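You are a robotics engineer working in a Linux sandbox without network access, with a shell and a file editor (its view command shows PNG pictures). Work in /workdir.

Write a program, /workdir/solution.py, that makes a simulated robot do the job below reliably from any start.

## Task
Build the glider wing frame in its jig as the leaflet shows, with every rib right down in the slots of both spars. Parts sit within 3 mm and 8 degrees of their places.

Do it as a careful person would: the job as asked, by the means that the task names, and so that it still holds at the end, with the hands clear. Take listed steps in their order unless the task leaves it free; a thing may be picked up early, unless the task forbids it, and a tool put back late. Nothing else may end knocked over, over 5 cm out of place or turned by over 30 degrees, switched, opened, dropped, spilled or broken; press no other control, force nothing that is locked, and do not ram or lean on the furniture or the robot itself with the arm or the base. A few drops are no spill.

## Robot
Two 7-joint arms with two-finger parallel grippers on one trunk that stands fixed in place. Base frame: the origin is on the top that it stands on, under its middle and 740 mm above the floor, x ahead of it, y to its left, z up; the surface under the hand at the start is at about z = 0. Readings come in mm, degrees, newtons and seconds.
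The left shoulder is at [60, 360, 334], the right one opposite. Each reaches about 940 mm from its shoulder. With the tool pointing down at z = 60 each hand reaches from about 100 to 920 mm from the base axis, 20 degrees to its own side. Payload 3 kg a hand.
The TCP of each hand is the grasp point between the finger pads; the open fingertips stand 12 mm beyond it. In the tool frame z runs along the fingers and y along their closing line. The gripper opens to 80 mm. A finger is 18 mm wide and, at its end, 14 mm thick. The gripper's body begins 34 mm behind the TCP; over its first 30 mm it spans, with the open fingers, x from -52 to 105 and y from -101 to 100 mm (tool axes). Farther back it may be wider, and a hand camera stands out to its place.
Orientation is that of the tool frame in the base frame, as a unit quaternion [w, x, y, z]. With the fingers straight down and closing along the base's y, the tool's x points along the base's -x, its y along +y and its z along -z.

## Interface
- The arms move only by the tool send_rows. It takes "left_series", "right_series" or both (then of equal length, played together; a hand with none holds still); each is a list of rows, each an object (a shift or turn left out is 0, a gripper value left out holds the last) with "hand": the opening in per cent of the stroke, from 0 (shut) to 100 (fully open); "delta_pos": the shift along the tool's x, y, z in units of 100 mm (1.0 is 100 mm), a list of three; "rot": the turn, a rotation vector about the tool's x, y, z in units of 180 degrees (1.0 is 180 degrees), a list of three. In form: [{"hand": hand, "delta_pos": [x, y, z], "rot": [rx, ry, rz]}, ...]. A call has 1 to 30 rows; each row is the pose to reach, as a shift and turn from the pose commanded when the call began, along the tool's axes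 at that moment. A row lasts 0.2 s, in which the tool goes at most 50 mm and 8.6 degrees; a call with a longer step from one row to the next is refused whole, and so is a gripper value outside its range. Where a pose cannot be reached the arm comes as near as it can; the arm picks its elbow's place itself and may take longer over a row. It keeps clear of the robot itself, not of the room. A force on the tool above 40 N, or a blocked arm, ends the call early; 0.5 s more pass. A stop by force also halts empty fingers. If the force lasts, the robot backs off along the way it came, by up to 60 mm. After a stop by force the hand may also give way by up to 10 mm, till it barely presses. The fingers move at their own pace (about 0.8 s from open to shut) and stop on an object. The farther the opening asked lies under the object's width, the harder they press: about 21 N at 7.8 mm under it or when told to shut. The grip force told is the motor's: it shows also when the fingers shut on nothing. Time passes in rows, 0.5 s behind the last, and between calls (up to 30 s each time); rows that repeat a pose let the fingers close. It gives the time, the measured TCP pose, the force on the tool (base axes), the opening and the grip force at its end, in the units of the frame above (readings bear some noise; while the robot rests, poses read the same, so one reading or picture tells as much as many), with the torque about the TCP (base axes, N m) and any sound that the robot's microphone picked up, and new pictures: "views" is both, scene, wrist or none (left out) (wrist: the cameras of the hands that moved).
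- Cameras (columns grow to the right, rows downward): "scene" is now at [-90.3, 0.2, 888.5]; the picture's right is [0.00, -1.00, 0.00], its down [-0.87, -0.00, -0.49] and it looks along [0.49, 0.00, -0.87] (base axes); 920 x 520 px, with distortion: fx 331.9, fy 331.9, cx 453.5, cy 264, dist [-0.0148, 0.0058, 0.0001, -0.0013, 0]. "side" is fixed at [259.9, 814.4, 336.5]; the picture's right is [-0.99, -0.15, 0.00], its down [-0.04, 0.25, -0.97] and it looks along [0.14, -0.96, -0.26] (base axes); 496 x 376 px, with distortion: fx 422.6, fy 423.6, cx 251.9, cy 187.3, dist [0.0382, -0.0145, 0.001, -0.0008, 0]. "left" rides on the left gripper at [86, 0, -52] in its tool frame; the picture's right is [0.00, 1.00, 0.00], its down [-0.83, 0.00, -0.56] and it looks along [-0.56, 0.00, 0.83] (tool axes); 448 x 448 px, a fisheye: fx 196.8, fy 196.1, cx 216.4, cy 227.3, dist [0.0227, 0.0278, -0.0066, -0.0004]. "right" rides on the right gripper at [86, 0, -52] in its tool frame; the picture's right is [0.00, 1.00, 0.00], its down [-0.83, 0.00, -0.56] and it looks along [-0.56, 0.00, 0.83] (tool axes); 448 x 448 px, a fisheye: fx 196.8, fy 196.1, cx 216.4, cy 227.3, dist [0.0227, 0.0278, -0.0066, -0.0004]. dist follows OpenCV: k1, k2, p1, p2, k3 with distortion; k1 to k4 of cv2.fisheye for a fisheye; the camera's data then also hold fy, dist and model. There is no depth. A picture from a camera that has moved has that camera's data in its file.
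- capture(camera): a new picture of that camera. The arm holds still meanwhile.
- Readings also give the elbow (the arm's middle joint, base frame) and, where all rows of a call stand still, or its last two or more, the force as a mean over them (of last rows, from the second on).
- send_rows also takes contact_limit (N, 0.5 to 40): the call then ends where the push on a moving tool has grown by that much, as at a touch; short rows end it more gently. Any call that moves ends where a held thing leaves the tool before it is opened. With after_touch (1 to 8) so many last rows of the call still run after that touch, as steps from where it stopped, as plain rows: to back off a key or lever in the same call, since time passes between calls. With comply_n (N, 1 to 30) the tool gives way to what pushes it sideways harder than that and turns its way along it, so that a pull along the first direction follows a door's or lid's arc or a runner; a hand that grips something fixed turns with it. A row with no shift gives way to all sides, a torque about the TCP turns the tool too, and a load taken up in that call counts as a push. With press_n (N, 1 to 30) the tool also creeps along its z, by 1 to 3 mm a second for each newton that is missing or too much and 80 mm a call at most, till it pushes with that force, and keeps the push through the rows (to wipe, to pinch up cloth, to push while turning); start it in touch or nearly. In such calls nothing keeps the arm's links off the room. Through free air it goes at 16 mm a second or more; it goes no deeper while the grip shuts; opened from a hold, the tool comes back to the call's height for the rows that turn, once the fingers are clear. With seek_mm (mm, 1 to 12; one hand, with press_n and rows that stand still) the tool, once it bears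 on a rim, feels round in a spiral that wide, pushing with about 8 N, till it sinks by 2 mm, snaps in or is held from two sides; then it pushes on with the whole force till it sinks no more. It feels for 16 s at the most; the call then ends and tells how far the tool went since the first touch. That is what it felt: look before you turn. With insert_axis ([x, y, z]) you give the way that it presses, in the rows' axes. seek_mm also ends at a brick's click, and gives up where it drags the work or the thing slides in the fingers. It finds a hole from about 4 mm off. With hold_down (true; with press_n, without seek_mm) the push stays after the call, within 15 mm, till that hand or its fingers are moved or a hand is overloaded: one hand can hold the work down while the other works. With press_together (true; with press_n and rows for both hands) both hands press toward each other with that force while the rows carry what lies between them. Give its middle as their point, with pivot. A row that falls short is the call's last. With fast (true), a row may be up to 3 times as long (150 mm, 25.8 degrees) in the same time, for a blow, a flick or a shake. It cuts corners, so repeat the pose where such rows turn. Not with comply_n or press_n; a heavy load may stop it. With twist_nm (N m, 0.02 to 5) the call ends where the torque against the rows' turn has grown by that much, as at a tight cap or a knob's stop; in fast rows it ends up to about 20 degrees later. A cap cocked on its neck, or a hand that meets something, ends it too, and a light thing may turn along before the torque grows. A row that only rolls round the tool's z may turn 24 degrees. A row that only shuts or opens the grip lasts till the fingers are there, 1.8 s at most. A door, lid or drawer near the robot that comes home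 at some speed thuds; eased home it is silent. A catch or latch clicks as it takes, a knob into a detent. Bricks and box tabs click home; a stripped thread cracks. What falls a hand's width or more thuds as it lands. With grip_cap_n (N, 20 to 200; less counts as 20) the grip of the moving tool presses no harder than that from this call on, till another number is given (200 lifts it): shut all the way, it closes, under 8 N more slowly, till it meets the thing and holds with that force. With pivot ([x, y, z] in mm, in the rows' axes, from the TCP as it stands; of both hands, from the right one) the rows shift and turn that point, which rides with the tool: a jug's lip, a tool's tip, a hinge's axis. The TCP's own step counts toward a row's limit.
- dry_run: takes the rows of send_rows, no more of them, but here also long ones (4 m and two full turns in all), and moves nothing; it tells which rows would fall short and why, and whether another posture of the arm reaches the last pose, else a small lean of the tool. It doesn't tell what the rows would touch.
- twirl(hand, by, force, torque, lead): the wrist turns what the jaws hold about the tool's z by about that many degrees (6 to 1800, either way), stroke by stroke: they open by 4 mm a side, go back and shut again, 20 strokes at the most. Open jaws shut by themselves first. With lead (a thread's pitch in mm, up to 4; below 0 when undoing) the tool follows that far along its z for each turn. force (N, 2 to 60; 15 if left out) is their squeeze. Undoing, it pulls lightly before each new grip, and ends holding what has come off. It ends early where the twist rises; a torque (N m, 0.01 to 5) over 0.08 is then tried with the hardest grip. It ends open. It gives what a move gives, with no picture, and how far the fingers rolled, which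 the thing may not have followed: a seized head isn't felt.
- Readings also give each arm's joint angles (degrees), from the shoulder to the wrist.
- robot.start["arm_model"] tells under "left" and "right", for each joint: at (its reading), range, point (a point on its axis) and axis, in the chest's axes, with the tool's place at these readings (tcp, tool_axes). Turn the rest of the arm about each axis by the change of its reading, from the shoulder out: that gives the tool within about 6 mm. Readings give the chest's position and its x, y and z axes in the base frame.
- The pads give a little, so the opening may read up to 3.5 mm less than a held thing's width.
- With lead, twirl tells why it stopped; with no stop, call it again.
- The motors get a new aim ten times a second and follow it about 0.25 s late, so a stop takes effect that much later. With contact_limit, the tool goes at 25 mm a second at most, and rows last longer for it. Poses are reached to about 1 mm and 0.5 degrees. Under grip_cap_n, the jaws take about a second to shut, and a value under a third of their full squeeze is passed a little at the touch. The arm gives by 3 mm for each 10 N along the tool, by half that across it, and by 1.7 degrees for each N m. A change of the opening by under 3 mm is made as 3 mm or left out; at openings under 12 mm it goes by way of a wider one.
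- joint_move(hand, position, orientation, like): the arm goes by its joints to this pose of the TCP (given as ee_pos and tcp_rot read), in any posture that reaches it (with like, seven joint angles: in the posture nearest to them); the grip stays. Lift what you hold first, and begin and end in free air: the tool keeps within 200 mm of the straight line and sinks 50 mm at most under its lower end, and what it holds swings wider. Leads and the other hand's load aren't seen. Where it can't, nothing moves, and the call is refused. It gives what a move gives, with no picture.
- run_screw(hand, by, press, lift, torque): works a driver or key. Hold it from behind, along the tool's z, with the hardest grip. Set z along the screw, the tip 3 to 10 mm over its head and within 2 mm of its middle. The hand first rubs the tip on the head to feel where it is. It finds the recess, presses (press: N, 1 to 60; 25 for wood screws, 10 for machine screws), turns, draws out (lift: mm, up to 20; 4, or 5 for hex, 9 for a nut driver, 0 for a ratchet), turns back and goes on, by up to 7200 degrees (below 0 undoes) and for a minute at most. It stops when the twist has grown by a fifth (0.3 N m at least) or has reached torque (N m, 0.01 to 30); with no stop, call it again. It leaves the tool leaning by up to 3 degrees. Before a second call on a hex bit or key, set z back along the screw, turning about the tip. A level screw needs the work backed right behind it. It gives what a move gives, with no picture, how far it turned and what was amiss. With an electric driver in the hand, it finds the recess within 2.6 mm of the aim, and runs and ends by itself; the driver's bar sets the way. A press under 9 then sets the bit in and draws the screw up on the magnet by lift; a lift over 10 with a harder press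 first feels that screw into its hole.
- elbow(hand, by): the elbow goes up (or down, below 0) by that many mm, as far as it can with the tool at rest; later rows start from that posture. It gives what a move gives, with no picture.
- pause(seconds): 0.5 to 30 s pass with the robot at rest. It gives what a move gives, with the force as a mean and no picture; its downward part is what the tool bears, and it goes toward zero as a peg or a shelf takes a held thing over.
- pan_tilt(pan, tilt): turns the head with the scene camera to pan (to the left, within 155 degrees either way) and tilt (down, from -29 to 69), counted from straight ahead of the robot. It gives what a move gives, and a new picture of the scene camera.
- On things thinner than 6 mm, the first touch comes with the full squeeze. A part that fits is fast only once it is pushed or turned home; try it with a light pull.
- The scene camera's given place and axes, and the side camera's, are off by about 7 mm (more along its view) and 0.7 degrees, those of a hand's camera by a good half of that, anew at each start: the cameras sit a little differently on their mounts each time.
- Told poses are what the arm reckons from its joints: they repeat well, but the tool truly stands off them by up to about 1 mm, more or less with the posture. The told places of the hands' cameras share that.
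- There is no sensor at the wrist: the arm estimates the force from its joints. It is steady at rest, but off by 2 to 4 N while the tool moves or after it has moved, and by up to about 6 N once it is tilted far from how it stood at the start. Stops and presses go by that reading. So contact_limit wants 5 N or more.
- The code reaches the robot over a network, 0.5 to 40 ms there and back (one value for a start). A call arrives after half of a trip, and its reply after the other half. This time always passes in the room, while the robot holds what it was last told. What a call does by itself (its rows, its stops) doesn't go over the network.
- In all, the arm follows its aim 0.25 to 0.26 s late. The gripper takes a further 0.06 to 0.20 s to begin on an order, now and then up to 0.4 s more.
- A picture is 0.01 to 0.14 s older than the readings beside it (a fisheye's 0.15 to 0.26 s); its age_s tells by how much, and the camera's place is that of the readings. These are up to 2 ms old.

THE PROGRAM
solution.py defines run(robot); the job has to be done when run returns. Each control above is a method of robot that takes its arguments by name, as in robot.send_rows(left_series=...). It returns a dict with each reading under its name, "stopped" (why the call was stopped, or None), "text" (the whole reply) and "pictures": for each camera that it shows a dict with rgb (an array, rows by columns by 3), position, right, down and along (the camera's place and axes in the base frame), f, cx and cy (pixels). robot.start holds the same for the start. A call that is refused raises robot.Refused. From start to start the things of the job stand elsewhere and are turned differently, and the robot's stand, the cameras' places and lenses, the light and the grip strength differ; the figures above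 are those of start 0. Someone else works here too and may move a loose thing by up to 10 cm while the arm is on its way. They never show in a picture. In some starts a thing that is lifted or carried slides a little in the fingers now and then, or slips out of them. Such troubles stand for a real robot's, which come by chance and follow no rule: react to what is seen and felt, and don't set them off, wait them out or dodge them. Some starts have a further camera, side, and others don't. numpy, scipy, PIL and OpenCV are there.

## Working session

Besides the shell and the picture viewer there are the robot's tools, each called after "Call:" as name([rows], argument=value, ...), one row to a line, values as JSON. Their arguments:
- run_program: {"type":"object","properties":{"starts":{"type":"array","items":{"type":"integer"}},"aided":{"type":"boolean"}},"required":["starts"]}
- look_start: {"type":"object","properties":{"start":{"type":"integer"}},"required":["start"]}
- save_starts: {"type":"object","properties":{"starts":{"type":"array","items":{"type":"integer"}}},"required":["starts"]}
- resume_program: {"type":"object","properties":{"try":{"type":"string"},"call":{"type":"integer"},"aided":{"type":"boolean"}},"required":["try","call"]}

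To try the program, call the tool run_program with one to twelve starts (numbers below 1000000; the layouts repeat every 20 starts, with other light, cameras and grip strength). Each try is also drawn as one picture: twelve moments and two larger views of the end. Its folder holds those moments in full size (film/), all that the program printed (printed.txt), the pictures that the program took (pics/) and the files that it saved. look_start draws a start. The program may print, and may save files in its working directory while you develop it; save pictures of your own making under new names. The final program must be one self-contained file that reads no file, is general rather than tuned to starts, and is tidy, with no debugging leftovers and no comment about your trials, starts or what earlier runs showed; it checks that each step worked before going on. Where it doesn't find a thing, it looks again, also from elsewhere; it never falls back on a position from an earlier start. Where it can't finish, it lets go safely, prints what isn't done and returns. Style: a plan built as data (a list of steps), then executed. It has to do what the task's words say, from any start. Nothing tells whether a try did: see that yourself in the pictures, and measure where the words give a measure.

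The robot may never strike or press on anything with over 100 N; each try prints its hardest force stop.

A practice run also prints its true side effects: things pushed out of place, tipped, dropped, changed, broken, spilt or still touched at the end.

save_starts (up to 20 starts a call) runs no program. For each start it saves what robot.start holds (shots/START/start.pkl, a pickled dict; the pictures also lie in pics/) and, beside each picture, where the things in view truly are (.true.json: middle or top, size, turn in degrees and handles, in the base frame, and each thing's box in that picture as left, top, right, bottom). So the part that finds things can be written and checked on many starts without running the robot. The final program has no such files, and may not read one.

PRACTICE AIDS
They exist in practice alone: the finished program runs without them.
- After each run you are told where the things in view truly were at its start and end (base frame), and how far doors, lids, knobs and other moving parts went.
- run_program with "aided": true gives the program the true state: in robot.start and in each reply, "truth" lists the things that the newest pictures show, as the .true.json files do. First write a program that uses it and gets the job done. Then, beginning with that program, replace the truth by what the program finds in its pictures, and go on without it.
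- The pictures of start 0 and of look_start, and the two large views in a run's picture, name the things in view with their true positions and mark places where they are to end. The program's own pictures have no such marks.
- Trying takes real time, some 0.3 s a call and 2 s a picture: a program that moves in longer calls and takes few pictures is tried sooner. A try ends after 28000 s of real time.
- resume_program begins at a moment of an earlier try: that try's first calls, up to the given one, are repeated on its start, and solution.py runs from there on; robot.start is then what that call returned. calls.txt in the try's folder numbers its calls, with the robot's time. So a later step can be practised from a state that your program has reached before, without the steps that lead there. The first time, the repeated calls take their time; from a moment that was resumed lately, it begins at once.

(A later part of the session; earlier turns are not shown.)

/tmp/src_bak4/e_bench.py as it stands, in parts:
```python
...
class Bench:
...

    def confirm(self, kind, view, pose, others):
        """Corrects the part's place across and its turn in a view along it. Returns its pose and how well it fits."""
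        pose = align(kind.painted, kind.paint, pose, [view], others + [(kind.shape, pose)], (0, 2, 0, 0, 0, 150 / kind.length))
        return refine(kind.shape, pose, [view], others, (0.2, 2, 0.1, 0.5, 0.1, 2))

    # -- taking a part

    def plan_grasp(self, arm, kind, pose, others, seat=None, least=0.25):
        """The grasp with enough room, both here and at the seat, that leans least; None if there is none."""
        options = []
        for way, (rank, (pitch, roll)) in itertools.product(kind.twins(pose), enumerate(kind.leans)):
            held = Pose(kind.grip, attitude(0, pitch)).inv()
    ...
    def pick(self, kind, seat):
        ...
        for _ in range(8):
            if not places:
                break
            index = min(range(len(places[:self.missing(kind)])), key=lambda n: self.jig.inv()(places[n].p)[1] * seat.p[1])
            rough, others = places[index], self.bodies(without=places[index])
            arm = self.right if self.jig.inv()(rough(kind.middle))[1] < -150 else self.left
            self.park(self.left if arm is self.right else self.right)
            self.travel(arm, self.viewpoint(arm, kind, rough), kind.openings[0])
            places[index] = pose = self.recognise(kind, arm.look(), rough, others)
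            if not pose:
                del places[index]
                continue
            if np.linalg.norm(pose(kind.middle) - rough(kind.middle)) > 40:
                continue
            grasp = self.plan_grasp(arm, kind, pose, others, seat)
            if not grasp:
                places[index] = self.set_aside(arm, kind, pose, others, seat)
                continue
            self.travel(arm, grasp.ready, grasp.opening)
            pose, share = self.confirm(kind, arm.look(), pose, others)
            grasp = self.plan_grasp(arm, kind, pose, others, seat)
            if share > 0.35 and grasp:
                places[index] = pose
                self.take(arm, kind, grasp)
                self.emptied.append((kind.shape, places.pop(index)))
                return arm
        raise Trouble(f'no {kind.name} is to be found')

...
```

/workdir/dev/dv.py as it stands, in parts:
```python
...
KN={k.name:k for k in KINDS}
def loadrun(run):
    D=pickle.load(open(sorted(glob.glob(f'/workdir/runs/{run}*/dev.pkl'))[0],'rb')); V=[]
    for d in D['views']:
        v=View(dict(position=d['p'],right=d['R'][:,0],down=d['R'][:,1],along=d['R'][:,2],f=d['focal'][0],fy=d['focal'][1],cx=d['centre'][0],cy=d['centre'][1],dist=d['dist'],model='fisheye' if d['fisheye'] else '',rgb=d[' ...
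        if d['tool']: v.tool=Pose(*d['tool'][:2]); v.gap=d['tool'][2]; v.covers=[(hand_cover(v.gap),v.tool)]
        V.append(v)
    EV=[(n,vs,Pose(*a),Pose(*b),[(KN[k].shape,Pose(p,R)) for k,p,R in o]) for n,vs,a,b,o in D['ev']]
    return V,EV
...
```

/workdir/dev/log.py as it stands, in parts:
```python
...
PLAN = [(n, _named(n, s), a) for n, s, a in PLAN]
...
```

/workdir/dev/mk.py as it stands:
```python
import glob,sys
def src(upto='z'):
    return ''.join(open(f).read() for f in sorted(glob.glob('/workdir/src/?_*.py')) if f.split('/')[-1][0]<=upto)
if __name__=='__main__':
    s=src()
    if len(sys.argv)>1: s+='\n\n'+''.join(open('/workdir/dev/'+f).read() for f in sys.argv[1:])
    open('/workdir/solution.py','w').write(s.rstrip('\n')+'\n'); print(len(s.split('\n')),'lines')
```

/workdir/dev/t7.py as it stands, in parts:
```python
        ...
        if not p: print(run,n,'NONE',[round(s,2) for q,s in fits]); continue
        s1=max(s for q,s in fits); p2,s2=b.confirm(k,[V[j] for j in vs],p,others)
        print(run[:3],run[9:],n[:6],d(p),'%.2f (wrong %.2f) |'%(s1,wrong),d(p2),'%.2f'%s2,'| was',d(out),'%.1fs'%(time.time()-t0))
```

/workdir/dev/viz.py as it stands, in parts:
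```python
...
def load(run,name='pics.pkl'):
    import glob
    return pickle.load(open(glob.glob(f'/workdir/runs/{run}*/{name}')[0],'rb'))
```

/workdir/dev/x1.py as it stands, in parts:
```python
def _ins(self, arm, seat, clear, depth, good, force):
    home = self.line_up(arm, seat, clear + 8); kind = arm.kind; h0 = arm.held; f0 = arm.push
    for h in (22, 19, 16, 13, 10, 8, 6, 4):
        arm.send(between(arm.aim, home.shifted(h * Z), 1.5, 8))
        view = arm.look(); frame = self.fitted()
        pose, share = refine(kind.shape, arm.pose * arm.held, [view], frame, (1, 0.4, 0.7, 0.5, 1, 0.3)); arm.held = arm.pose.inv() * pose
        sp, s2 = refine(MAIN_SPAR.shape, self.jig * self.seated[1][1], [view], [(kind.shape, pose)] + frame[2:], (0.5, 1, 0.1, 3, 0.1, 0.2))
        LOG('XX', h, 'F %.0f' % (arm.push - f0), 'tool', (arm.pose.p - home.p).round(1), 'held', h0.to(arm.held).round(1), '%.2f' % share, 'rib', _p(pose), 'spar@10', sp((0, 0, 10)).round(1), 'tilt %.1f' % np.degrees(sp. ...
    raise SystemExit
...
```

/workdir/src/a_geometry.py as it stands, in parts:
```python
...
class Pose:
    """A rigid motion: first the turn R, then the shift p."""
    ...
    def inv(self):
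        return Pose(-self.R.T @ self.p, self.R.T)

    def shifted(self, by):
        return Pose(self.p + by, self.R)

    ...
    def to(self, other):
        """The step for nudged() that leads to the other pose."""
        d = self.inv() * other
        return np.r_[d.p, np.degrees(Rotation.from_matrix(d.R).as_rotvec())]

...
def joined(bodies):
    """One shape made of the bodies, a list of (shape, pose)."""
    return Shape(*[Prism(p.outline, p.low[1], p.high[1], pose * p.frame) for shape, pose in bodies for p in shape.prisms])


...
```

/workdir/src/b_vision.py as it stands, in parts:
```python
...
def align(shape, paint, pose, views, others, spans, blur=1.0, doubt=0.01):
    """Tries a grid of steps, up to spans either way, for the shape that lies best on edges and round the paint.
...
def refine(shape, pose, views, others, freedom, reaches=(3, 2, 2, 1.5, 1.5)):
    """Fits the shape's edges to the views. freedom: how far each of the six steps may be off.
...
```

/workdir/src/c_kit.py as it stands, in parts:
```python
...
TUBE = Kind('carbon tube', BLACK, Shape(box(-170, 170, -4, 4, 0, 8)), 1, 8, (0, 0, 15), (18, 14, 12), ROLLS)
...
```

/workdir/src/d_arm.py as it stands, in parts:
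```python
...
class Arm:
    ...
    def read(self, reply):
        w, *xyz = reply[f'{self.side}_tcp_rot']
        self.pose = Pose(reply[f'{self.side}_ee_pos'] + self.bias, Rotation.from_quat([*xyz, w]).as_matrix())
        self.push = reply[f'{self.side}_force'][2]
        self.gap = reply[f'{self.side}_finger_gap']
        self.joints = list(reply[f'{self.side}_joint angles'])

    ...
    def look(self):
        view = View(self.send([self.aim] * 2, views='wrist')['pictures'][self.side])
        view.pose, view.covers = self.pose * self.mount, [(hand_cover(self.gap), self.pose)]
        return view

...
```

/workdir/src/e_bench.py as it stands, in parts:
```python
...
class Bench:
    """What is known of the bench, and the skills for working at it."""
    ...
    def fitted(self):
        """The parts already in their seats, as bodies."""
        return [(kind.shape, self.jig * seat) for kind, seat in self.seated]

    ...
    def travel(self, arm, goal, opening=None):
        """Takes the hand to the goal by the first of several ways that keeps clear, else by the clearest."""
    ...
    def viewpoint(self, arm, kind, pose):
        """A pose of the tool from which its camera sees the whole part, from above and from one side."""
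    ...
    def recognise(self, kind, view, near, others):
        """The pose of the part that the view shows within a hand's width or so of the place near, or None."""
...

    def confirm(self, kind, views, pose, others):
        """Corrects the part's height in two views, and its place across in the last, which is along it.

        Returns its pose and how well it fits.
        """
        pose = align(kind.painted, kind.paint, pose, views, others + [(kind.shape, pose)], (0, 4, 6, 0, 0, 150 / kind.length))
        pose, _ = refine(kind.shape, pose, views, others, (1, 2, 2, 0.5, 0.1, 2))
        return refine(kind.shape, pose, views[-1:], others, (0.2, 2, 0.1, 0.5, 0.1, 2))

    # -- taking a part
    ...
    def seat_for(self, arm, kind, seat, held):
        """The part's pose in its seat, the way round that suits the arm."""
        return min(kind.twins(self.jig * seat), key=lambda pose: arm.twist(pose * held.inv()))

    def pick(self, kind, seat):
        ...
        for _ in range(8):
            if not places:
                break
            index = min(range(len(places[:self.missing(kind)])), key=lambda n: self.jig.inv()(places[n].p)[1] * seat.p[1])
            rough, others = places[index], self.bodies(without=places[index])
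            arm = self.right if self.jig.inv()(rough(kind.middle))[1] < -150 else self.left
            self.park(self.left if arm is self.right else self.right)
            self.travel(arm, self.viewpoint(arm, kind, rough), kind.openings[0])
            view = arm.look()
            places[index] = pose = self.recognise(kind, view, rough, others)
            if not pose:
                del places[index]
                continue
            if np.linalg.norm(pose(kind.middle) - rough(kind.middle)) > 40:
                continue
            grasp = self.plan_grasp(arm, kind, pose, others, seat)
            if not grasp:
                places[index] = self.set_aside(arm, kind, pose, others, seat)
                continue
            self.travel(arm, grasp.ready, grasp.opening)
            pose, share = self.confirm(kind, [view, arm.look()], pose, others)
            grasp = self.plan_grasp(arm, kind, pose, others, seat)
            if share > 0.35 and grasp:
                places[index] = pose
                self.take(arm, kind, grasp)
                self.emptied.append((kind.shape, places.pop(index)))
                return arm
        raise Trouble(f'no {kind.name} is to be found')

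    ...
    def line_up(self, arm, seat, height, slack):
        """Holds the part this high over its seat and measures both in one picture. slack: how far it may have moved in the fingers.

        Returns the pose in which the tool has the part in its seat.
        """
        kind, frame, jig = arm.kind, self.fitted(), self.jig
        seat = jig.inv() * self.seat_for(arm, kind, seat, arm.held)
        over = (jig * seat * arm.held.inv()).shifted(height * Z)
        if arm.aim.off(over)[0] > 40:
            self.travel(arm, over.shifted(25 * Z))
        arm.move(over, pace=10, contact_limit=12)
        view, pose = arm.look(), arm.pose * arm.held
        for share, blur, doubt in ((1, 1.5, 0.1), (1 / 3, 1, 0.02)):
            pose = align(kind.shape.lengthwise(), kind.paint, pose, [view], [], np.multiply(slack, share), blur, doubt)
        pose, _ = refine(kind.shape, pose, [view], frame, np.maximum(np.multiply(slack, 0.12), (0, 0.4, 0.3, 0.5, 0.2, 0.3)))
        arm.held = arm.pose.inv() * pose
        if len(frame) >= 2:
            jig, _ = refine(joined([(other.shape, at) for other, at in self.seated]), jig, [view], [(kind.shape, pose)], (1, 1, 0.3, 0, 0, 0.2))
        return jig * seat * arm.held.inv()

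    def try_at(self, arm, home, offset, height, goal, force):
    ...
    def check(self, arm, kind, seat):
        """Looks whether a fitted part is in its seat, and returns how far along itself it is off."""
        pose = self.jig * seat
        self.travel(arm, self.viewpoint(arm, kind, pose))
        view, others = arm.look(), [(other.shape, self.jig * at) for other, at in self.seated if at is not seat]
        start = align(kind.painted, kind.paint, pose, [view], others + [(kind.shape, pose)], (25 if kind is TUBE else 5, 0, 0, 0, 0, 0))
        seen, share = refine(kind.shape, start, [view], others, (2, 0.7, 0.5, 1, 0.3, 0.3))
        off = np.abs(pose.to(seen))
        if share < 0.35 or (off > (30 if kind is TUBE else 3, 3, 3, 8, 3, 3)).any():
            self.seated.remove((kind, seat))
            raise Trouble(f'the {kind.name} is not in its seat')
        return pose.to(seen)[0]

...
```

```bash
cd /workdir; python - <<'E'
p='src/e_bench.py'; s=open(p).read()
s=s.replace('''    def confirm(self, kind, views, pose, others):
        """Corrects the part's height in two views, and its place across in the last, which is along it.

        Returns its pose and how well it fits.
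        """
        pose = align(kind.painted, kind.paint, pose, views, others + [(kind.shape, pose)], (0, 4, 6, 0, 0, 150 / kind.length))
        pose, _ = refine(kind.shape, pose, views, others, (1, 2, 2, 0.5, 0.1, 2))
        return refine(kind.shape, pose, views[-1:], others, (0.2, 2, 0.1, 0.5, 0.1, 2))
''','''    def confirm(self, kind, view, pose, others):
        """Corrects the part's place across and its turn in a view along it. Returns its pose and how well it fits."""
        pose = align(kind.painted, kind.paint, pose, [view], others + [(kind.shape, pose)], (0, 2, 0, 0, 0, 150 / kind.length))
        return refine(kind.shape, pose, [view], others, (0.2, 2, 0.1, 0.5, 0.1, 2))

    def jig_in(self, view, parts, others):
        """The jig's pose as the view shows it by these seated parts. That takes the arm's own error out of a measurement."""
        if len(parts) < 2:
            return self.jig
        return refine(joined([(kind.shape, seat) for kind, seat in parts]), self.jig, [view], others, (1, 1, 0.3, 0, 0, 0.2))[0]
''')
s=s.replace("""            view = arm.look()
            places[index] = pose = self.recognise(kind, view, rough, others)
""","""            places[index] = pose = self.recognise(kind, arm.look(), rough, others)
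""")
s=s.replace("self.confirm(kind, [view, arm.look()], pose, others)","self.confirm(kind, arm.look(), pose, others)")
s=s.replace("""        kind, frame, jig = arm.kind, self.fitted(), self.jig
        seat = jig.inv() * self.seat_for(arm, kind, seat, arm.held)
        over = (jig * seat * arm.held.inv()).shifted(height * Z)
""","""        kind = arm.kind
        seat = self.jig.inv() * self.seat_for(arm, kind, seat, arm.held)
        over = (self.jig * seat * arm.held.inv()).shifted(height * Z)
""")
s=s.replace("""        pose, _ = refine(kind.shape, pose, [view], frame, np.maximum(""","""        pose, _ = refine(kind.shape, pose, [view], self.fitted(), np.maximum(""")
s=s.replace("""        if len(frame) >= 2:
            jig, _ = refine(joined([(other.shape, at) for other, at in self.seated]), jig, [view], [(kind.shape, pose)], (1, 1, 0.3, 0, 0, 0.2))
        return jig * seat * arm.held.inv()
""","""        return self.jig_in(view, self.seated, [(kind.shape, pose)]) * seat * arm.held.inv()
""")
old=s[s.index("        pose = self.jig * seat\n        self.travel(arm, self.viewpoint(arm, kind, pose))"):s.index("        start = align(kind.painted")]
s=s.replace(old,"""        self.travel(arm, self.viewpoint(arm, kind, self.jig * seat))
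        view, rest = arm.look(), [part for part in self.seated if part[1] is not seat]
        jig = self.jig_in(view, rest, [(kind.shape, self.jig * seat)])
        pose, others = jig * seat, [(other.shape, jig * at) for other, at in rest]
""")
open(p,'w').write(s)
E
sed -i 's/b.confirm(k,\[V\[j\] for j in vs\],p,others)/b.confirm(k,V[vs[1]],p,others)/' dev/t7.py
cat > dev/t16.py <<'E'
# replay of check() with the frame as reference
from dv import *
for run in sys.argv[1:]:
    V,EV=loadrun(run); L=open(glob.glob(f'/workdir/runs/{run}/log.txt')[0]).read()
    S=pickle.load(open(glob.glob(f'/workdir/runs/{run}/dev.pkl')[0],'rb'))['states']; jig=Pose(*list(S.values())[-1]['jig'])
    seats=[(a['kind'],a['seat']) for _,_,a in PLAN if 'seat' in a]
    for i,(n,vs,a,out,o) in enumerate(EV):
        if n in('carbon tube','servo saddle') and V[vs[0]].gap>KN[n].width+3 and a.p[0]<325 and EV[i-1][0]=='frame':
            b=Bench.__new__(Bench); b.jig=jig; k=KN[n]; b.seated=seats[:9 if k is TUBE else 10]; seat=b.seated[-1][1]
            b.travel=lambda *a:0; b.viewpoint=lambda *a:0
            class A: look=lambda s: V[vs[0]]
            j=b.jig_in(V[vs[0]],b.seated[:-1],[(k.shape,jig*seat)])
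            print(run,n,'was %.1f'%(jig*seat).to(out)[0],'now %.1f'%b.check(A(),k,seat),jig.to(j))
E
cd dev; python t16.py 042_start1 035_start8 036_start12 036_start14 036_start19 035_start0
```

```text
042_start1 carbon tube was 0.1 now -0.1 [ 1.03  0.12  0.17  0.   -0.   -0.07]
042_start1 servo saddle was 2.5 now 1.8 [ 0.46  1.26 -0.   -0.   -0.   -0.53]Traceback (most recent call last):
  File "/workdir/dev/t16.py", line 5, in <module>
    S=pickle.load(open(glob.glob(f'/workdir/runs/{run}/dev.pkl')[0],'rb'))['states']; jig=Pose(*list(S.values())[-1]['jig'])
      ~~~~~~~~~~~~~~~~~~~~~~~~~~~~~~~~~~~~~~~~~~~~~~~~~~~~~~~~~~~~~~~~~~~~^^^^^^^^^^
KeyError: 'states'
```

```bash
cd /workdir; python dev/mk.py log.py
```

```text
1381 lines
```

Call:
run_program(starts=[22,23,24,25,26,27], aided=true)

```text
start 22: the program ran to its end; ended at 987 s after 719 calls; force stops 0; side effects: none; picture: runs/043_start22/film.png
truly, at the start (base frame, mm): main spar middle [521.0, -105.0, 20.0], turned -90.0 degrees; rear spar middle [485.0, -105.0, 17.0], turned -90.0 degrees; wing rib middle [367.0, 240.0, 22.0], turned -90.0 degrees; wing rib middle [375.0, 195.0, 24.0], turned -90.0 degrees; wing rib middle [371.0, 150.0, 23.0], turned -90.0 degrees; wing rib middle [371.0, -360.0, 23.0], turned -90.0 degrees; wing rib middle [367.0, -405.0, 22.0], turned -90.0 degrees; wing rib middle [375.0, -450.0, 24.0], turned -90.0 degrees; carbon tube middle [449.0, -105.0, 14.0], turned -90.0 degrees; servo saddle middle [582.0, -460.0, 20.0], turned -132.0 degrees; leaflet middle [644.0, -97.0, 133.0], turned -91.0 degrees; balsa carton middle [500.0, 370.0, 30.0], turned 0.0 degrees; film carton middle [500.0, -580.0, 30.0], turned -180.0 degrees
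truly, at the end (base frame, mm): main spar middle [255.0, -105.0, 19.0], turned -90.0 degrees; rear spar middle [317.0, -105.0, 16.0], turned -90.0 degrees; wing rib middle [287.0, -255.0, 23.0], turned -90.0 degrees; wing rib middle [295.0, -135.0, 25.0], turned -90.0 degrees; wing rib middle [291.0, -195.0, 24.0], turned -90.0 degrees; wing rib middle [291.0, -15.0, 24.0], turned -90.0 degrees; wing rib middle [287.0, 45.0, 23.0], turned -90.0 degrees; wing rib middle [295.0, -75.0, 25.0], turned -90.0 degrees; carbon tube middle [277.0, -106.0, 32.0], turned -90.0 degrees; servo saddle middle [318.0, -105.0, 29.0], turned -90.0 degrees; balsa carton middle [500.0, 370.0, 30.0], turned 0.0 degrees; film carton middle [500.0, -580.0, 30.0], turned -180.0 degrees; leaflet middle [644.0, -97.0, 133.0], turned -91.0 degrees; clip-in motor middle [524.0, 616.0, 35.0], turned -90.0 degrees
The wing frame is built.

start 23: the program ran to its end; ended at 935 s after 657 calls; force stops 2, the hardest at 40 N; side effects: none; picture: runs/043_start23/film.png
truly, at the start (base frame, mm): main spar middle [521.0, -55.0, 20.0], turned -90.0 degrees; rear spar middle [485.0, -55.0, 17.0], turned -90.0 degrees; wing rib middle [367.0, 290.0, 22.0], turned -90.0 degrees; wing rib middle [375.0, 245.0, 24.0], turned -90.0 degrees; wing rib middle [371.0, 200.0, 23.0], turned -90.0 degrees; wing rib middle [371.0, -310.0, 23.0], turned -90.0 degrees; wing rib middle [367.0, -355.0, 22.0], turned -90.0 degrees; wing rib middle [375.0, -400.0, 24.0], turned -90.0 degrees; carbon tube middle [449.0, -55.0, 14.0], turned -90.0 degrees; servo saddle middle [651.0, -336.0, 20.0], turned 78.0 degrees; leaflet middle [644.0, -28.0, 133.0], turned -92.0 degrees; film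 carton middle [500.0, -530.0, 30.0], turned -180.0 degrees; balsa carton middle [500.0, 420.0, 30.0], turned 0.0 degrees
truly, at the end (base frame, mm): main spar middle [255.0, -55.0, 19.0], turned -90.0 degrees; rear spar middle [317.0, -55.0, 16.0], turned -90.0 degrees; wing rib middle [287.0, -205.0, 23.0], turned -90.0 degrees; wing rib middle [295.0, -85.0, 25.0], turned -90.0 degrees; wing rib middle [291.0, -145.0, 24.0], turned -90.0 degrees; wing rib middle [291.0, 35.0, 24.0], turned -90.0 degrees; wing rib middle [287.0, 95.0, 23.0], turned -90.0 degrees; wing rib middle [295.0, -25.0, 25.0], turned -90.0 degrees; carbon tube middle [277.0, -55.0, 32.0], turned -90.0 degrees; servo saddle middle [316.0, -55.0, 29.0], turned 90.0 degrees; balsa carton middle [500.0, 420.0, 30.0], turned 0.0 degrees; film carton middle [500.0, -530.0, 30.0], turned -180.0 degrees; leaflet middle [644.0, -28.0, 133.0], turned -92.0 degrees; clip-in motor middle [524.0, 666.0, 35.0], turned -90.0 degrees
The wing frame is built.

start 24: the program ran to its end; ended at 227 s after 97 calls; force stops 0; side effects: none; picture: runs/043_start24/film.png
truly, at the start (base frame, mm): main spar middle [521.0, -55.0, 20.0], turned -90.0 degrees; rear spar middle [485.0, -55.0, 17.0], turned -90.0 degrees; wing rib middle [367.0, 290.0, 22.0], turned -90.0 degrees; wing rib middle [375.0, 245.0, 24.0], turned -90.0 degrees; wing rib middle [371.0, 200.0, 23.0], turned -90.0 degrees; wing rib middle [371.0, -310.0, 23.0], turned -90.0 degrees; wing rib middle [367.0, -355.0, 22.0], turned -90.0 degrees; wing rib middle [375.0, -400.0, 24.0], turned -90.0 degrees; carbon tube middle [449.0, -55.0, 14.0], turned -90.0 degrees; servo saddle middle [674.0, -320.0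, 20.0], turned 94.0 degrees; leaflet middle [645.0, -64.0, 133.0], turned -88.0 degrees; film carton middle [500.0, -530.0, 30.0], turned -180.0 degrees; balsa carton middle [500.0, 420.0, 30.0], turned 0.0 degrees
truly, at the end (base frame, mm): main spar middle [421.0, -52.0, 3.0], turned -90.0 degrees; rear spar middle [317.0, -55.0, 16.0], turned -90.0 degrees; wing rib middle [367.0, 290.0, 22.0], turned -90.0 degrees; wing rib middle [375.0, 245.0, 24.0], turned -90.0 degrees; wing rib middle [371.0, 200.0, 23.0], turned -90.0 degrees; wing rib middle [371.0, -310.0, 23.0], turned -90.0 degrees; wing rib middle [367.0, -355.0, 22.0], turned -90.0 degrees; wing rib middle [375.0, -400.0, 24.0], turned -90.0 degrees; carbon tube middle [449.0, -55.0, 14.0], turned -90.0 degrees; servo saddle middle [674.0, -320.0, 20.0], turned 94.0 degrees; film carton middle [500.0, -530.0, 30.0], turned -180.0 degrees; balsa carton middle [500.0, 420.0, 30.0], turned 0.0 degrees; leaflet middle [645.0, -64.0, 133.0], turned -88.0 degrees; clip-in motor middle [524.0, 666.0, 35.0], turned -90.0 degrees
main spar into the jig: the main spar has slipped out of the fingers
main spar into the jig: the right hand did not arrive (out of reach)
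main spar into the jig: there is no room to take the main spar
main spar into the jig: there is no room to take the main spar
Not done: main spar into the jig; right orange rib into both spars; left orange rib into both spars; right white rib into both spars; left white rib into both spars; right blue rib into both spars; left blue rib into both spars; every rib right down; carbon tube into the notches; servo saddle astride the rear spar; hands clear

start 25: the program ran to its end; ended at 971 s after 695 calls; force stops 0; side effects: none; picture: runs/043_start25/film.png
truly, at the start (base frame, mm): main spar middle [521.0, -55.0, 20.0], turned -90.0 degrees; rear spar middle [485.0, -55.0, 17.0], turned -90.0 degrees; wing rib middle [367.0, 290.0, 22.0], turned -90.0 degrees; wing rib middle [375.0, 245.0, 24.0], turned -90.0 degrees; wing rib middle [371.0, 200.0, 23.0], turned -90.0 degrees; wing rib middle [371.0, -310.0, 23.0], turned -90.0 degrees; wing rib middle [367.0, -355.0, 22.0], turned -90.0 degrees; wing rib middle [375.0, -400.0, 24.0], turned -90.0 degrees; carbon tube middle [449.0, -55.0, 14.0], turned -90.0 degrees; servo saddle middle [674.0, -343.0, 20.0], turned -62.0 degrees; leaflet middle [642.0, -67.0, 133.0], turned -89.0 degrees; balsa carton middle [500.0, 420.0, 30.0], turned 0.0 degrees; film carton middle [500.0, -530.0, 30.0], turned -180.0 degrees
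truly, at the end (base frame, mm): main spar middle [255.0, -55.0, 19.0], turned -90.0 degrees; rear spar middle [317.0, -55.0, 16.0], turned -90.0 degrees; wing rib middle [287.0, -206.0, 23.0], turned -90.0 degrees; wing rib middle [295.0, -86.0, 25.0], turned -90.0 degrees; wing rib middle [291.0, -145.0, 24.0], turned -90.0 degrees; wing rib middle [291.0, 34.0, 24.0], turned -90.0 degrees; wing rib middle [287.0, 94.0, 23.0], turned -90.0 degrees; wing rib middle [295.0, -26.0, 25.0], turned -90.0 degrees; carbon tube middle [277.0, -55.0, 32.0], turned -90.0 degrees; servo saddle middle [317.0, -55.0, 29.0], turned -90.0 degrees; film carton middle [500.0, -530.0, 30.0], turned -180.0 degrees; balsa carton middle [500.0, 420.0, 30.0], turned 0.0 degrees; leaflet middle [651.0, -61.0, 133.0], turned -88.0 degrees; clip-in motor middle [524.0, 666.0, 35.0], turned -90.0 degrees
hands clear: the right hand did not arrive (stopped in row 10 (right hand): the arm was blocked (forearm on something outside); the commanded pose is now the measured one)
hands clear: the right hand did not arrive (stopped in row 1 (right hand): the arm was blocked (forearm on something outside); the commanded pose is now the measured one)
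hands clear: the right hand did not arrive (stopped in row 1 (right hand): the arm was blocked (forearm on something outside); the commanded pose is now the measured one)
hands clear: the right hand did not arrive (stopped in row 1 (right hand): the arm was blocked (forearm on something outside); the commanded pose is now the measured one)
Not done: hands clear

start 26: the program ran to its end; ended at 258 s after 111 calls; force stops 0; side effects: none; picture: runs/043_start26/film.png
truly, at the start (base frame, mm): main spar middle [521.0, -55.0, 20.0], turned -90.0 degrees; rear spar middle [485.0, -55.0, 17.0], turned -90.0 degrees; wing rib middle [367.0, 290.0, 22.0], turned -90.0 degrees; wing rib middle [375.0, 245.0, 24.0], turned -90.0 degrees; wing rib middle [371.0, 200.0, 23.0], turned -90.0 degrees; wing rib middle [371.0, -310.0, 23.0], turned -90.0 degrees; wing rib middle [367.0, -355.0, 22.0], turned -90.0 degrees; wing rib middle [375.0, -400.0, 24.0], turned -90.0 degrees; carbon tube middle [449.0, -55.0, 14.0], turned -90.0 degrees; servo saddle middle [548.0, -368.0, 20.0], turned 46.0 degrees; leaflet middle [652.0, -93.0, 133.0], turned -91.0 degrees; film carton middle [500.0, -530.0, 30.0], turned -180.0 degrees; balsa carton middle [500.0, 420.0, 30.0], turned 0.0 degrees
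truly, at the end (base frame, mm): main spar middle [546.0, -54.0, 3.0], turned -90.0 degrees; rear spar middle [317.0, -55.0, 16.0], turned -90.0 degrees; wing rib middle [367.0, 290.0, 22.0], turned -90.0 degrees; wing rib middle [375.0, 245.0, 24.0], turned -90.0 degrees; wing rib middle [371.0, 200.0, 23.0], turned -90.0 degrees; wing rib middle [371.0, -310.0, 23.0], turned -90.0 degrees; wing rib middle [367.0, -355.0, 22.0], turned -90.0 degrees; wing rib middle [375.0, -400.0, 24.0], turned -90.0 degrees; carbon tube middle [449.0, -55.0, 14.0], turned -90.0 degrees; servo saddle middle [548.0, -368.0, 20.0], turned 46.0 degrees; film carton middle [500.0, -530.0, 30.0], turned -180.0 degrees; balsa carton middle [500.0, 420.0, 30.0], turned 0.0 degrees; leaflet middle [652.0, -93.0, 133.0], turned -91.0 degrees; clip-in motor middle [524.0, 666.0, 35.0], turned -90.0 degrees
main spar into the jig: the main spar has slipped out of the fingers
main spar into the jig: no main spar is to be found
main spar into the jig: the fingers have missed the main spar
main spar into the jig: the fingers have missed the main spar
Not done: main spar into the jig; right orange rib into both spars; left orange rib into both spars; right white rib into both spars; left white rib into both spars; right blue rib into both spars; left blue rib into both spars; every rib right down; carbon tube into the notches; servo saddle astride the rear spar; hands clear

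start 27: the program ran to its end; ended at 1020 s after 736 calls; force stops 0; side effects: none; picture: runs/043_start27/film.png
truly, at the start (base frame, mm): main spar middle [521.0, -55.0, 20.0], turned -90.0 degrees; rear spar middle [485.0, -55.0, 17.0], turned -90.0 degrees; wing rib middle [367.0, 290.0, 22.0], turned -90.0 degrees; wing rib middle [375.0, 245.0, 24.0], turned -90.0 degrees; wing rib middle [371.0, 200.0, 23.0], turned -90.0 degrees; wing rib middle [371.0, -310.0, 23.0], turned -90.0 degrees; wing rib middle [367.0, -355.0, 22.0], turned -90.0 degrees; wing rib middle [375.0, -400.0, 24.0], turned -90.0 degrees; carbon tube middle [449.0, -55.0, 14.0], turned -90.0 degrees; servo saddle middle [548.0, -330.0, 20.0], turned 124.0 degrees; leaflet middle [639.0, -59.0, 133.0], turned -89.0 degrees; balsa carton middle [500.0, 420.0, 30.0], turned 0.0 degrees; film carton middle [500.0, -530.0, 30.0], turned -180.0 degrees
truly, at the end (base frame, mm): main spar middle [255.0, -55.0, 19.0], turned -90.0 degrees; rear spar middle [317.0, -55.0, 16.0], turned -90.0 degrees; wing rib middle [287.0, -206.0, 23.0], turned -90.0 degrees; wing rib middle [295.0, -85.0, 25.0], turned -90.0 degrees; wing rib middle [291.0, -146.0, 24.0], turned -90.0 degrees; wing rib middle [291.0, 35.0, 24.0], turned -90.0 degrees; wing rib middle [287.0, 95.0, 23.0], turned -90.0 degrees; wing rib middle [295.0, -25.0, 25.0], turned -90.0 degrees; carbon tube middle [277.0, -55.0, 32.0], turned -90.0 degrees; servo saddle middle [318.0, -56.0, 29.0], turned 90.0 degrees; balsa carton middle [500.0, 420.0, 30.0], turned 0.0 degrees; film carton middle [500.0, -530.0, 30.0], turned -180.0 degrees; leaflet middle [639.0, -59.0, 133.0], turned -89.0 degrees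; clip-in motor middle [524.0, 666.0, 35.0], turned -90.0 degrees
The wing frame is built.
```

```bash
cd /workdir; for s in 24 26; do echo == $s; awk '/STEP main spar/{f=1} f' runs/043_start$s/log.txt | cut -c1-230 | head -60; done
```

```text
== 24
  93.6 STEP main spar into the jig call 51 cpu 12
 101.4     refine main spar v [14] [518.5 -50.9  13.7][  0.   0. -90.] step [ 0.62  0.35 -0.44  0.    0.05  0.04] share 0.64
 101.4     refine main spar v [14] [520.9 -55.    9.9][ 0.   0.1 90. ] step [ 0.25  0.37  0.41  0.01  0.07 -0.07] share 0.85
 101.4     refine main spar v [14] [529.9 -58.8  -4. ][-0.1 -0.1 90. ] step [-0.6  -0.01 -0.13 -0.08 -0.05  0.06] share 0.58
 101.4     refine main spar v [14] [520.9 -55.    9.9][ 0.   0.1 90. ] step [ 0.04  0.09 -0.08  0.02  0.07  0.03] share 0.86
 101.4     refine main spar v [14] [ 522.3 -134.4    7.7][ 0. -0. 90.] step [ 0.31 -0.19 -0.26  0.01 -0.01 -0.01] share 0.44
 101.4     grasp ('[513.1 -55.   29.3][ 23.  -0. -90.]', 27)
 108.1     refine main spar v [15] [521.3 -55.    9.9][ 0.   0.  89.8] step [-0.02  0.04 -0.01  0.01 -0.03  0.01] share 0.85
 108.1     grasp ('[513.5 -55.   29.3][ 23.   -0.  -90.2]', 27)
 115.2   took main spar gap 4.4 slip [-0.58  0.   -0.29  0.    0.01  0.  ] call 61
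 116.5    !! moved main spar [501.0, -54.0, 61.0] -90.0 -> [421.0, -52.0, 3.0] -90.0 93
 116.5    ## call 62 stopped in row 4 (left hand): the held thing left the tool; the commanded pose is now the measured one ['stopped in row 4 (left hand): the held thing left the tool; the commanded pose is now the measured one']
 116.5 TROUBLE the main spar has slipped out of the fingers
 122.7   stock main spar [(413.0, -52.0, -90), (488.0, -67.0, -88), (854.0, 245.0, 26), (731.0, 338.0, -88)]
 122.7   stock orange rib [(329.0, -394.0, -2), (332.0, 242.0, 2), (436.0, -395.0, 18)]
 122.7   stock white rib [(326.0, 200.0, -3), (326.0, -310.0, -2), (-20.0, 279.0, -14), (821.0, 272.0, 14)]
 122.7   stock blue rib [(335.0, 287.0, 2), (329.0, -349.0, -3), (422.0, -348.0, 21)]
 122.7   stock carbon tube [(446.0, -58.0, -90), (746.0, -424.0, -87)]
 122.7   stock servo saddle [(659.0, -322.0, -29), (797.0, -364.0, -45), (413.0, 65.0, 53)]
 122.7 STEP main spar into the jig call 65 cpu 18
 130.3     refine main spar v [16] [413.9 -51.    8. ][ -0.    0.  -90.1] step [ 0.23 -0.32  0.31 -0.01  0.   -0.  ] share 0.38
 130.3     refine main spar v [16] [410.7 -53.   -7.8][ 0.  -0.  90.1] step [ 0.17 -0.59  0.04  0.02 -0.03  0.39] share 0.48
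 130.3     refine main spar v [16] [408.7 -46.1  -5.2][ 0.   0.  91.5] step [-0.82 -0.53 -0.5   0.01  0.    0.23] share 0.47
 130.3     refine main spar v [16] [404.7 -49.3   3.2][-0.  -0.  91.4] step [ 0.12 -0.36 -0.14 -0.01 -0.03  0.24] share 0.42
 130.3     refine main spar v [16] [404.  -34.4   3.7][-0.   0.  91.4] step [ 0.3   0.12  0.83 -0.01  0.02  0.05] share 0.42
 135.0     refine main spar v [17] [489.1 -62.7  10.1][  0.  -0. -90.] step [ 0.34 -0.27 -0.21  0.   -0.01 -0.06] share 0.32
 135.0     refine main spar v [17] [427.1 -65.7  -4.1][-0.   0.  89.9] step [-0.23  0.15 -0.52 -0.02  0.   -0.01] share 0.46
 135.0     refine main spar v [17] [427.2 -41.5  -4.1][-0.   0.  89.9] step [ 0.04  0.12 -0.84 -0.02  0.    0.  ] share 0.45
 135.0     refine main spar v [17] [425.1 -61.8  12.5][-0.  -0.  89.9] step [-0.01  0.21  0.01 -0.01 -0.01  0.01] share 0.38
 135.0     refine main spar v [17] [425.  -23.1  14.2][-0.  -0.  89.9] step [ 0.25  0.08  0.36 -0.02 -0.   -0.1 ] share 0.40
 145.4     refine main spar v [18] [842.2 236.6   4.3][ 0.  -0.  27.4] step [-0.64 -0.67  0.32  0.01 -0.    0.38] share 0.21
 145.4     refine main spar v [18] [875.7 211.    2.1][  0.   -0.  123.5] step [ 0.03 -0.44 -0.21  0.01 -0.01 -0.08] share 0.24
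 145.4     refine main spar v [18] [804.5 173.9   2.5][-0.  -0.  81.2] step [-0.24  0.2   0.24 -0.01 -0.   -0.12] share 0.18
 145.4     refine main spar v [18] [866.6 204.9   6.4][  0.   -0.  121.1] step [-0.53 -0.12 -0.31  0.   -0.    0.17] share 0.32
 145.4     refine main spar v [18] [806.9 173.5   9.5][-0.   0.  81.5] step [ 0.52 -0.07 -0.4  -0.    0.01 -0.33] share 0.19
 153.0     refine main spar v [19] [737.2 324.1  12.6][ -0.   0. -90.] step [ 0.51  0.01  0.06 -0.02  0.03  0.04] share 0.37
 153.0     refine main spar v [19] [743.9 294.3  -2.5][ 0. -0. 90.] step [ 0.12 -0.13 -0.04  0.01 -0.02 -0.01] share 0.35
 153.0     refine main spar v [19] [746.7 316.4  -8.9][ 0. -0. 90.] step [-0.58 -0.32 -0.2   0.01 -0.01  0.05] share 0.35
 153.0     refine main spar v [19] [741.5 312.2   2.9][ 0. -0. 90.] step [-0.26 -0.48 -1.12  0.01 -0.01  0.05] share 0.35
 153.0     refine main spar v [19] [742.8 295.1   0.1][ 0.  0. 90.] step [0.49 0.17 0.4  0.01 0.   0.06] share 0.36
 160.9    !! moved leaflet [645.0, -64.0, 133.0] -88.0 -> [648.0, -64.0, 135.0] -88.0 1
 160.9    ## call 75 None ['the right forearm leant on something, up to 12 N']
 160.9 TROUBLE the right hand did not arrive (out of reach)
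 163.9    !! moved leaflet [648.0, -64.0, 135.0] -88.0 -> [645.0, -64.0, 133.0] -88.0 0
 163.9    ## call 76 None ['the right forearm leant on something, up to 12 N']
 167.2   stock main spar [(416.0, -52.0, -90), (251.0, 134.0, 0), (734.0, 266.0, 87), (812.0, -403.0, -26)]
 167.2   stock orange rib [(348.0, 245.0, 1), (365.0, -400.0, 2), (239.0, 230.0, 12), (242.0, -391.0, -6)]
 167.2   stock white rib [(326.0, 200.0, -3), (335.0, -310.0, -3), (839.0, 293.0, 18), (-23.0, 278.0, -15)]
 167.2   stock blue rib [(337.0, 291.0, -2), (343.0, -355.0, -3), (419.0, 282.0, -21)]
 167.2   stock carbon tube [(446.0, -55.0, -90), (431.0, -226.0, 81), (446.0, 215.0, 2), (395.0, -433.0, 81)]
 167.2   stock servo saddle [(656.0, -322.0, 88), (497.0, 38.0, 53), (422.0, -184.0, -53), (509.0, -175.0, 74)]
 167.2 STEP main spar into the jig call 79 cpu 37
 179.1     refine main spar v [20] [415.6 -52.7   6.7][ -0.   -0.  -90.1] step [ 0.27 -0.18 -0.16 -0.   -0.01 -0.09] share 0.36
 179.1     refine main spar v [20] [411.9 -52.5 -10. ][ 0.  -0.  90.1] step [ 0.13 -0.85 -0.53  0.04 -0.    0.18] share 0.45
 179.1     refine main spar v [20] [407.1 -50.2  -9.6][ 0. -0. 90.] step [-0.52  0.2  -0.13  0.02 -0.03 -0.32] share 0.69
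 179.1     refine main spar v [20] [405.8 -49.    3.5][ 0. -0. 90.] step [-0.04 -0.74 -0.3   0.03 -0.02  0.03] share 0.47
 179.1     refine main spar v [20] [405.5 -11.1   4.2][ 0. -0. 90.] step [ 0.24 -0.43  0.14  0.02 -0.    0.1 ] share 0.37
 179.1     grasp None
 179.1 TROUBLE there is no room to take the main spar
 189.2   stock main spar [(416.0, -49.0, 88), (425.0, -217.0, -90), (740.0, 305.0, 88), (488.0, -67.0, -88)]
== 26
  95.2 STEP main spar into the jig call 52 cpu 12
 103.0     refine main spar v [14] [518.6 -54.8  14.5][ -0.    0.  -90.4] step [-0.22  0.04 -0.08 -0.    0.    0.08] share 0.63
 103.0     refine main spar v [14] [521.8 -55.    9.7][-0.  -0.1 89.7] step [-0.04  1.03  1.36 -0.   -0.09  0.03] share 0.86
 103.0     refine main spar v [14] [ 525.6 -122.3    3.3][-0.  -0.  89.6] step [-0.4  -0.07 -0.16 -0.03 -0.01 -0.04] share 0.57
 103.0     refine main spar v [14] [521.8 -55.    9.7][ 0.  -0.1 89.7] step [-0.19  0.17  0.16  0.01 -0.09  0.05] share 0.85
 103.0     refine main spar v [14] [ 519.6 -127.3   12.3][-0.   0.1 89.6] step [-0.41  0.09 -0.27 -0.02  0.06 -0.18] share 0.52
 103.0     grasp ('[515.3 -55.   29.4][ 19.    0.  -90.3]', 22)
 109.8     refine main spar v [15] [521.6 -55.2   9.7][ 0.  -0.1 89.5] step [-0.11 -0.06  0.02  0.02 -0.    0.04] share 0.84
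 109.8     grasp ('[515.  -55.1  29.4][ 19.   -0.  -90.5]', 22)
 117.5    !! moved main spar [513.0, -55.0, 34.0] -90.0 -> [541.0, -55.0, 11.0] -89.0 128
 117.5    ## call 62 stopped in row 3 (left hand): the held thing left the tool; the commanded pose is now the measured one ['stopped in row 3 (left hand): the held thing left the tool; the commanded pose is now the measured one']
 117.5 TROUBLE the main spar has slipped out of the fingers
 119.5    !! moved main spar [541.0, -55.0, 11.0] -89.0 -> [546.0, -54.0, 3.0] -90.0 90
 123.7   stock main spar [(524.0, -59.0, -90), (488.0, -68.0, -88), (854.0, 238.0, 30), (734.0, 256.0, -90)]
 123.7   stock orange rib [(329.0, -398.0, -2), (323.0, 241.0, 2), (433.0, -396.0, 18)]
 123.7   stock white rib [(341.0, 199.0, -2), (332.0, -311.0, -2), (821.0, 268.0, 14), (-31.0, -282.0, 15)]
 123.7   stock blue rib [(332.0, -353.0, -2), (326.0, 286.0, 2)]
 123.7   stock carbon tube [(446.0, -53.0, -90), (602.0, 346.0, 0), (23.0, 31.0, -2)]
 123.7   stock servo saddle [(530.0, -362.0, 51), (794.0, -383.0, 22)]
 123.7 STEP main spar into the jig call 65 cpu 19
 129.9     refine main spar v [16] [529.5 -56.2   1.1][  0.   -0.  -90.5] step [ 0.15  0.01 -0.52  0.02 -0.    0.06] share 0.45
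 129.9     refine main spar v [16] [537.  -78.2   7.7][-0.   0.  89.5] step [-0.88  0.67  0.74 -0.02  0.02  0.13] share 0.45
 129.9     refine main spar v [16] [538.2 -35.2   6.3][-0.   0.  89.4] step [ 0.05  0.29  0.   -0.04  0.03 -0.01] share 0.41
 129.9     refine main spar v [16] [534.4 -30.6  13.7][ 0.  -0.  89.1] step [-0.23 -0.13  0.34  0.03 -0.02 -0.1 ] share 0.42
 129.9     refine main spar v [16] [534.  -63.3  14.3][ 0.  0. 89.] step [-0.58 -0.44  0.47  0.04  0.02 -0.21] share 0.40
 134.7     refine main spar v [17] [491.5 -61.3   7.2][  0.   -0.  -90.5] step [-0.31 -0.42  0.33  0.   -0.01 -0.06] share 0.36
 134.7     refine main spar v [17] [532.9 -73.    8.7][ 0.   0.  88.8] step [-0.73  0.47  0.43  0.    0.02  0.08] share 0.48
 134.7     refine main spar v [17] [536.  -45.7   6.1][ 0.  -0.  88.8] step [ 0.03 -0.78 -0.57  0.02 -0.    0.02] share 0.38
 134.7     refine main spar v [17] [527.3 -74.4  14.6][-0.   0.  88.8] step [-0.44  0.19  0.3  -0.01  0.03 -0.12] share 0.44
 134.7     refine main spar v [17] [527.2 -34.6  15.6][ 0.  -0.  88.9] step [-0.32 -0.11  0.19  0.02 -0.01 -0.15] share 0.33
 145.3     refine main spar v [18] [855.4 240.2  13.7][-0.  -0.  28.6] step [-0.08  0.09 -0.17 -0.02 -0.01 -0.1 ] share 0.28
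 145.3     refine main spar v [18] [941.  296.9   2.3][-0.   0.  27.4] step [-0.3  -0.06 -0.47 -0.    0.   -0.19] share 0.27
 145.3     refine main spar v [18] [1020.3  241.8   -7.3][-0.  -0.  67.8] step [ 0.02 -0.17  0.13 -0.01 -0.    0.14] share 0.38
 145.3     refine main spar v [18] [936.8 294.8  11.4][ 0.   0.  35.1] step [ 0.1   0.17 -0.1   0.01  0.   -0.08] share 0.36
 145.3     refine main spar v [18] [911.  249.9  15.3][ 0.   0.  74.7] step [-0.03 -0.43 -0.09  0.01  0.01  0.17] share 0.40
 152.8     refine main spar v [19] [736.  256.8   8.7][ -0.   -0.  -90.3] step [ 0.39  0.06  0.66 -0.   -0.    0.31] share 0.40
 152.8     refine main spar v [19] [743.8 277.8  -4.7][-0.   0.  89.6] step [-1.03 -0.26 -0.3  -0.01  0.04  0.02] share 0.45
 152.8     refine main spar v [19] [741.2 297.8   0.2][-0.   0.  89.7] step [ 0.47 -0.19 -0.18 -0.02  0.01  0.14] share 0.48
 152.8     refine main spar v [19] [739.4 278.5   3. ][-0.   0.  89.7] step [-0.58 -0.21 -0.21 -0.02  0.03  0.05] share 0.45
 152.8     refine main spar v [19] [739.1 289.4   3.7][-0.  -0.  89.7] step [ 0.55 -0.26 -0.41 -0.01 -0.    0.17] share 0.43
 158.2     refine main spar v [20] [769.5 252.3   7.3][ -0.    0.  -64.2] step [-0.48 -0.02  0.13 -0.    0.01 -0.09] share 0.27
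 158.2     refine main spar v [20] [763.4 179.9   0.2][-0.   0.  95.5] step [ 0.24 -0.17  0.21 -0.    0.    0.18] share 0.30
 158.2     refine main spar v [20] [783.  211.1  -0.9][ -0.   -0.  102.5] step [ 0.18  0.11 -0.09 -0.   -0.01  0.1 ] share 0.35
 158.2     refine main spar v [20] [777.9 239.2   2.5][  0.   -0.  101.4] step [ 0.04 -0.46 -0.74  0.01 -0.01 -0.06] share 0.32
 158.2     refine main spar v [20] [811.3 207.5  15.8][ -0.   -0.  116.3] step [-0.36  0.17  0.26 -0.01 -0.01 -0.15] share 0.21
 165.5     refine main spar v [21] [815.1 175.6  10.8][-0. -0. -6.] step [-0.09 -0.04  0.49 -0.01 -0.    0.04] share 0.22
 165.5     refine main spar v [21] [789.2 208.7   6. ][-0.   0.  89.7] step [ 0.2   0.23 -0.61 -0.    0.03  0.  ] share 0.44
 165.5     refine main spar v [21] [884.4 235.1   4.9][  0.   -0.  123.2] step [-0.06 -0.12  0.47  0.   -0.01  0.07] share 0.29
 165.5     refine main spar v [21] [793.  202.2  12.3][-0.  -0.  89.6] step [ 0.58 -0.17  0.38 -0.   -0.02  0.04] share 0.44
 165.5     refine main spar v [21] [795.8 221.6  16.9][ 0.   0.  89.6] step [-0.39 -0.58  0.68  0.    0.    0.04] share 0.49
 173.3     refine main spar v [22] [763.9 219.7  -0.1][ -0.    0.  -90.6] step [-0.38  0.08  0.19 -0.01  0.   -0.2 ] share 0.36
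 173.3     refine main spar v [22] [917.7 238.7   4. ][  0.    0.  173.5] step [ 0.17 -0.19  0.04  0.01  0.    0.07] share 0.29
 173.3     refine main spar v [22] [905.  281.6  -0.7][0. 0. 3.] step [ 1.08  0.14  0.65  0.01  0.02 -0.1 ] share 0.41
 173.3     refine main spar v [22] [745.8 290.7   5. ][-0.  -0.  89.7] step [ 0.34  0.09  0.18 -0.   -0.03  0.09] share 0.31
 173.3     refine main spar v [22] [872.5 246.5   9.9][  0.    0.  171.5] step [ 0.48 -0.23 -0.01  0.    0.02 -0.23] share 0.35
 183.0     refine main spar v [23] [228.7 -80.9   0.2][ 0.   0.  -0.3] step [ 0.29 -0.52 -0.4   0.    0.02  0.13] share 0.28
 183.0     refine main spar v [23] [368.4 -78.8   2. ][-0.   0.   1.3] step [ 0.58  0.31 -0.03 -0.    0.    0.11] share 0.37
 183.0     refine main spar v [23] [330.7 -82.9  -2.7][  0.    0.  179.7] step [-0.55  0.46 -0.33  0.    0.02  0.08] share 0.39
 183.0     refine main spar v [23] [325.1 -81.2   0.5][  0.    0.  179.7] step [0.16 0.12 0.32 0.02 0.03 0.13] share 0.36
 183.0     refine main spar v [23] [357.9 -76.   11. ][  0.    0.  179.7] step [ 0.25 -0.2   0.22  0.01  0.01  0.02] share 0.40
```

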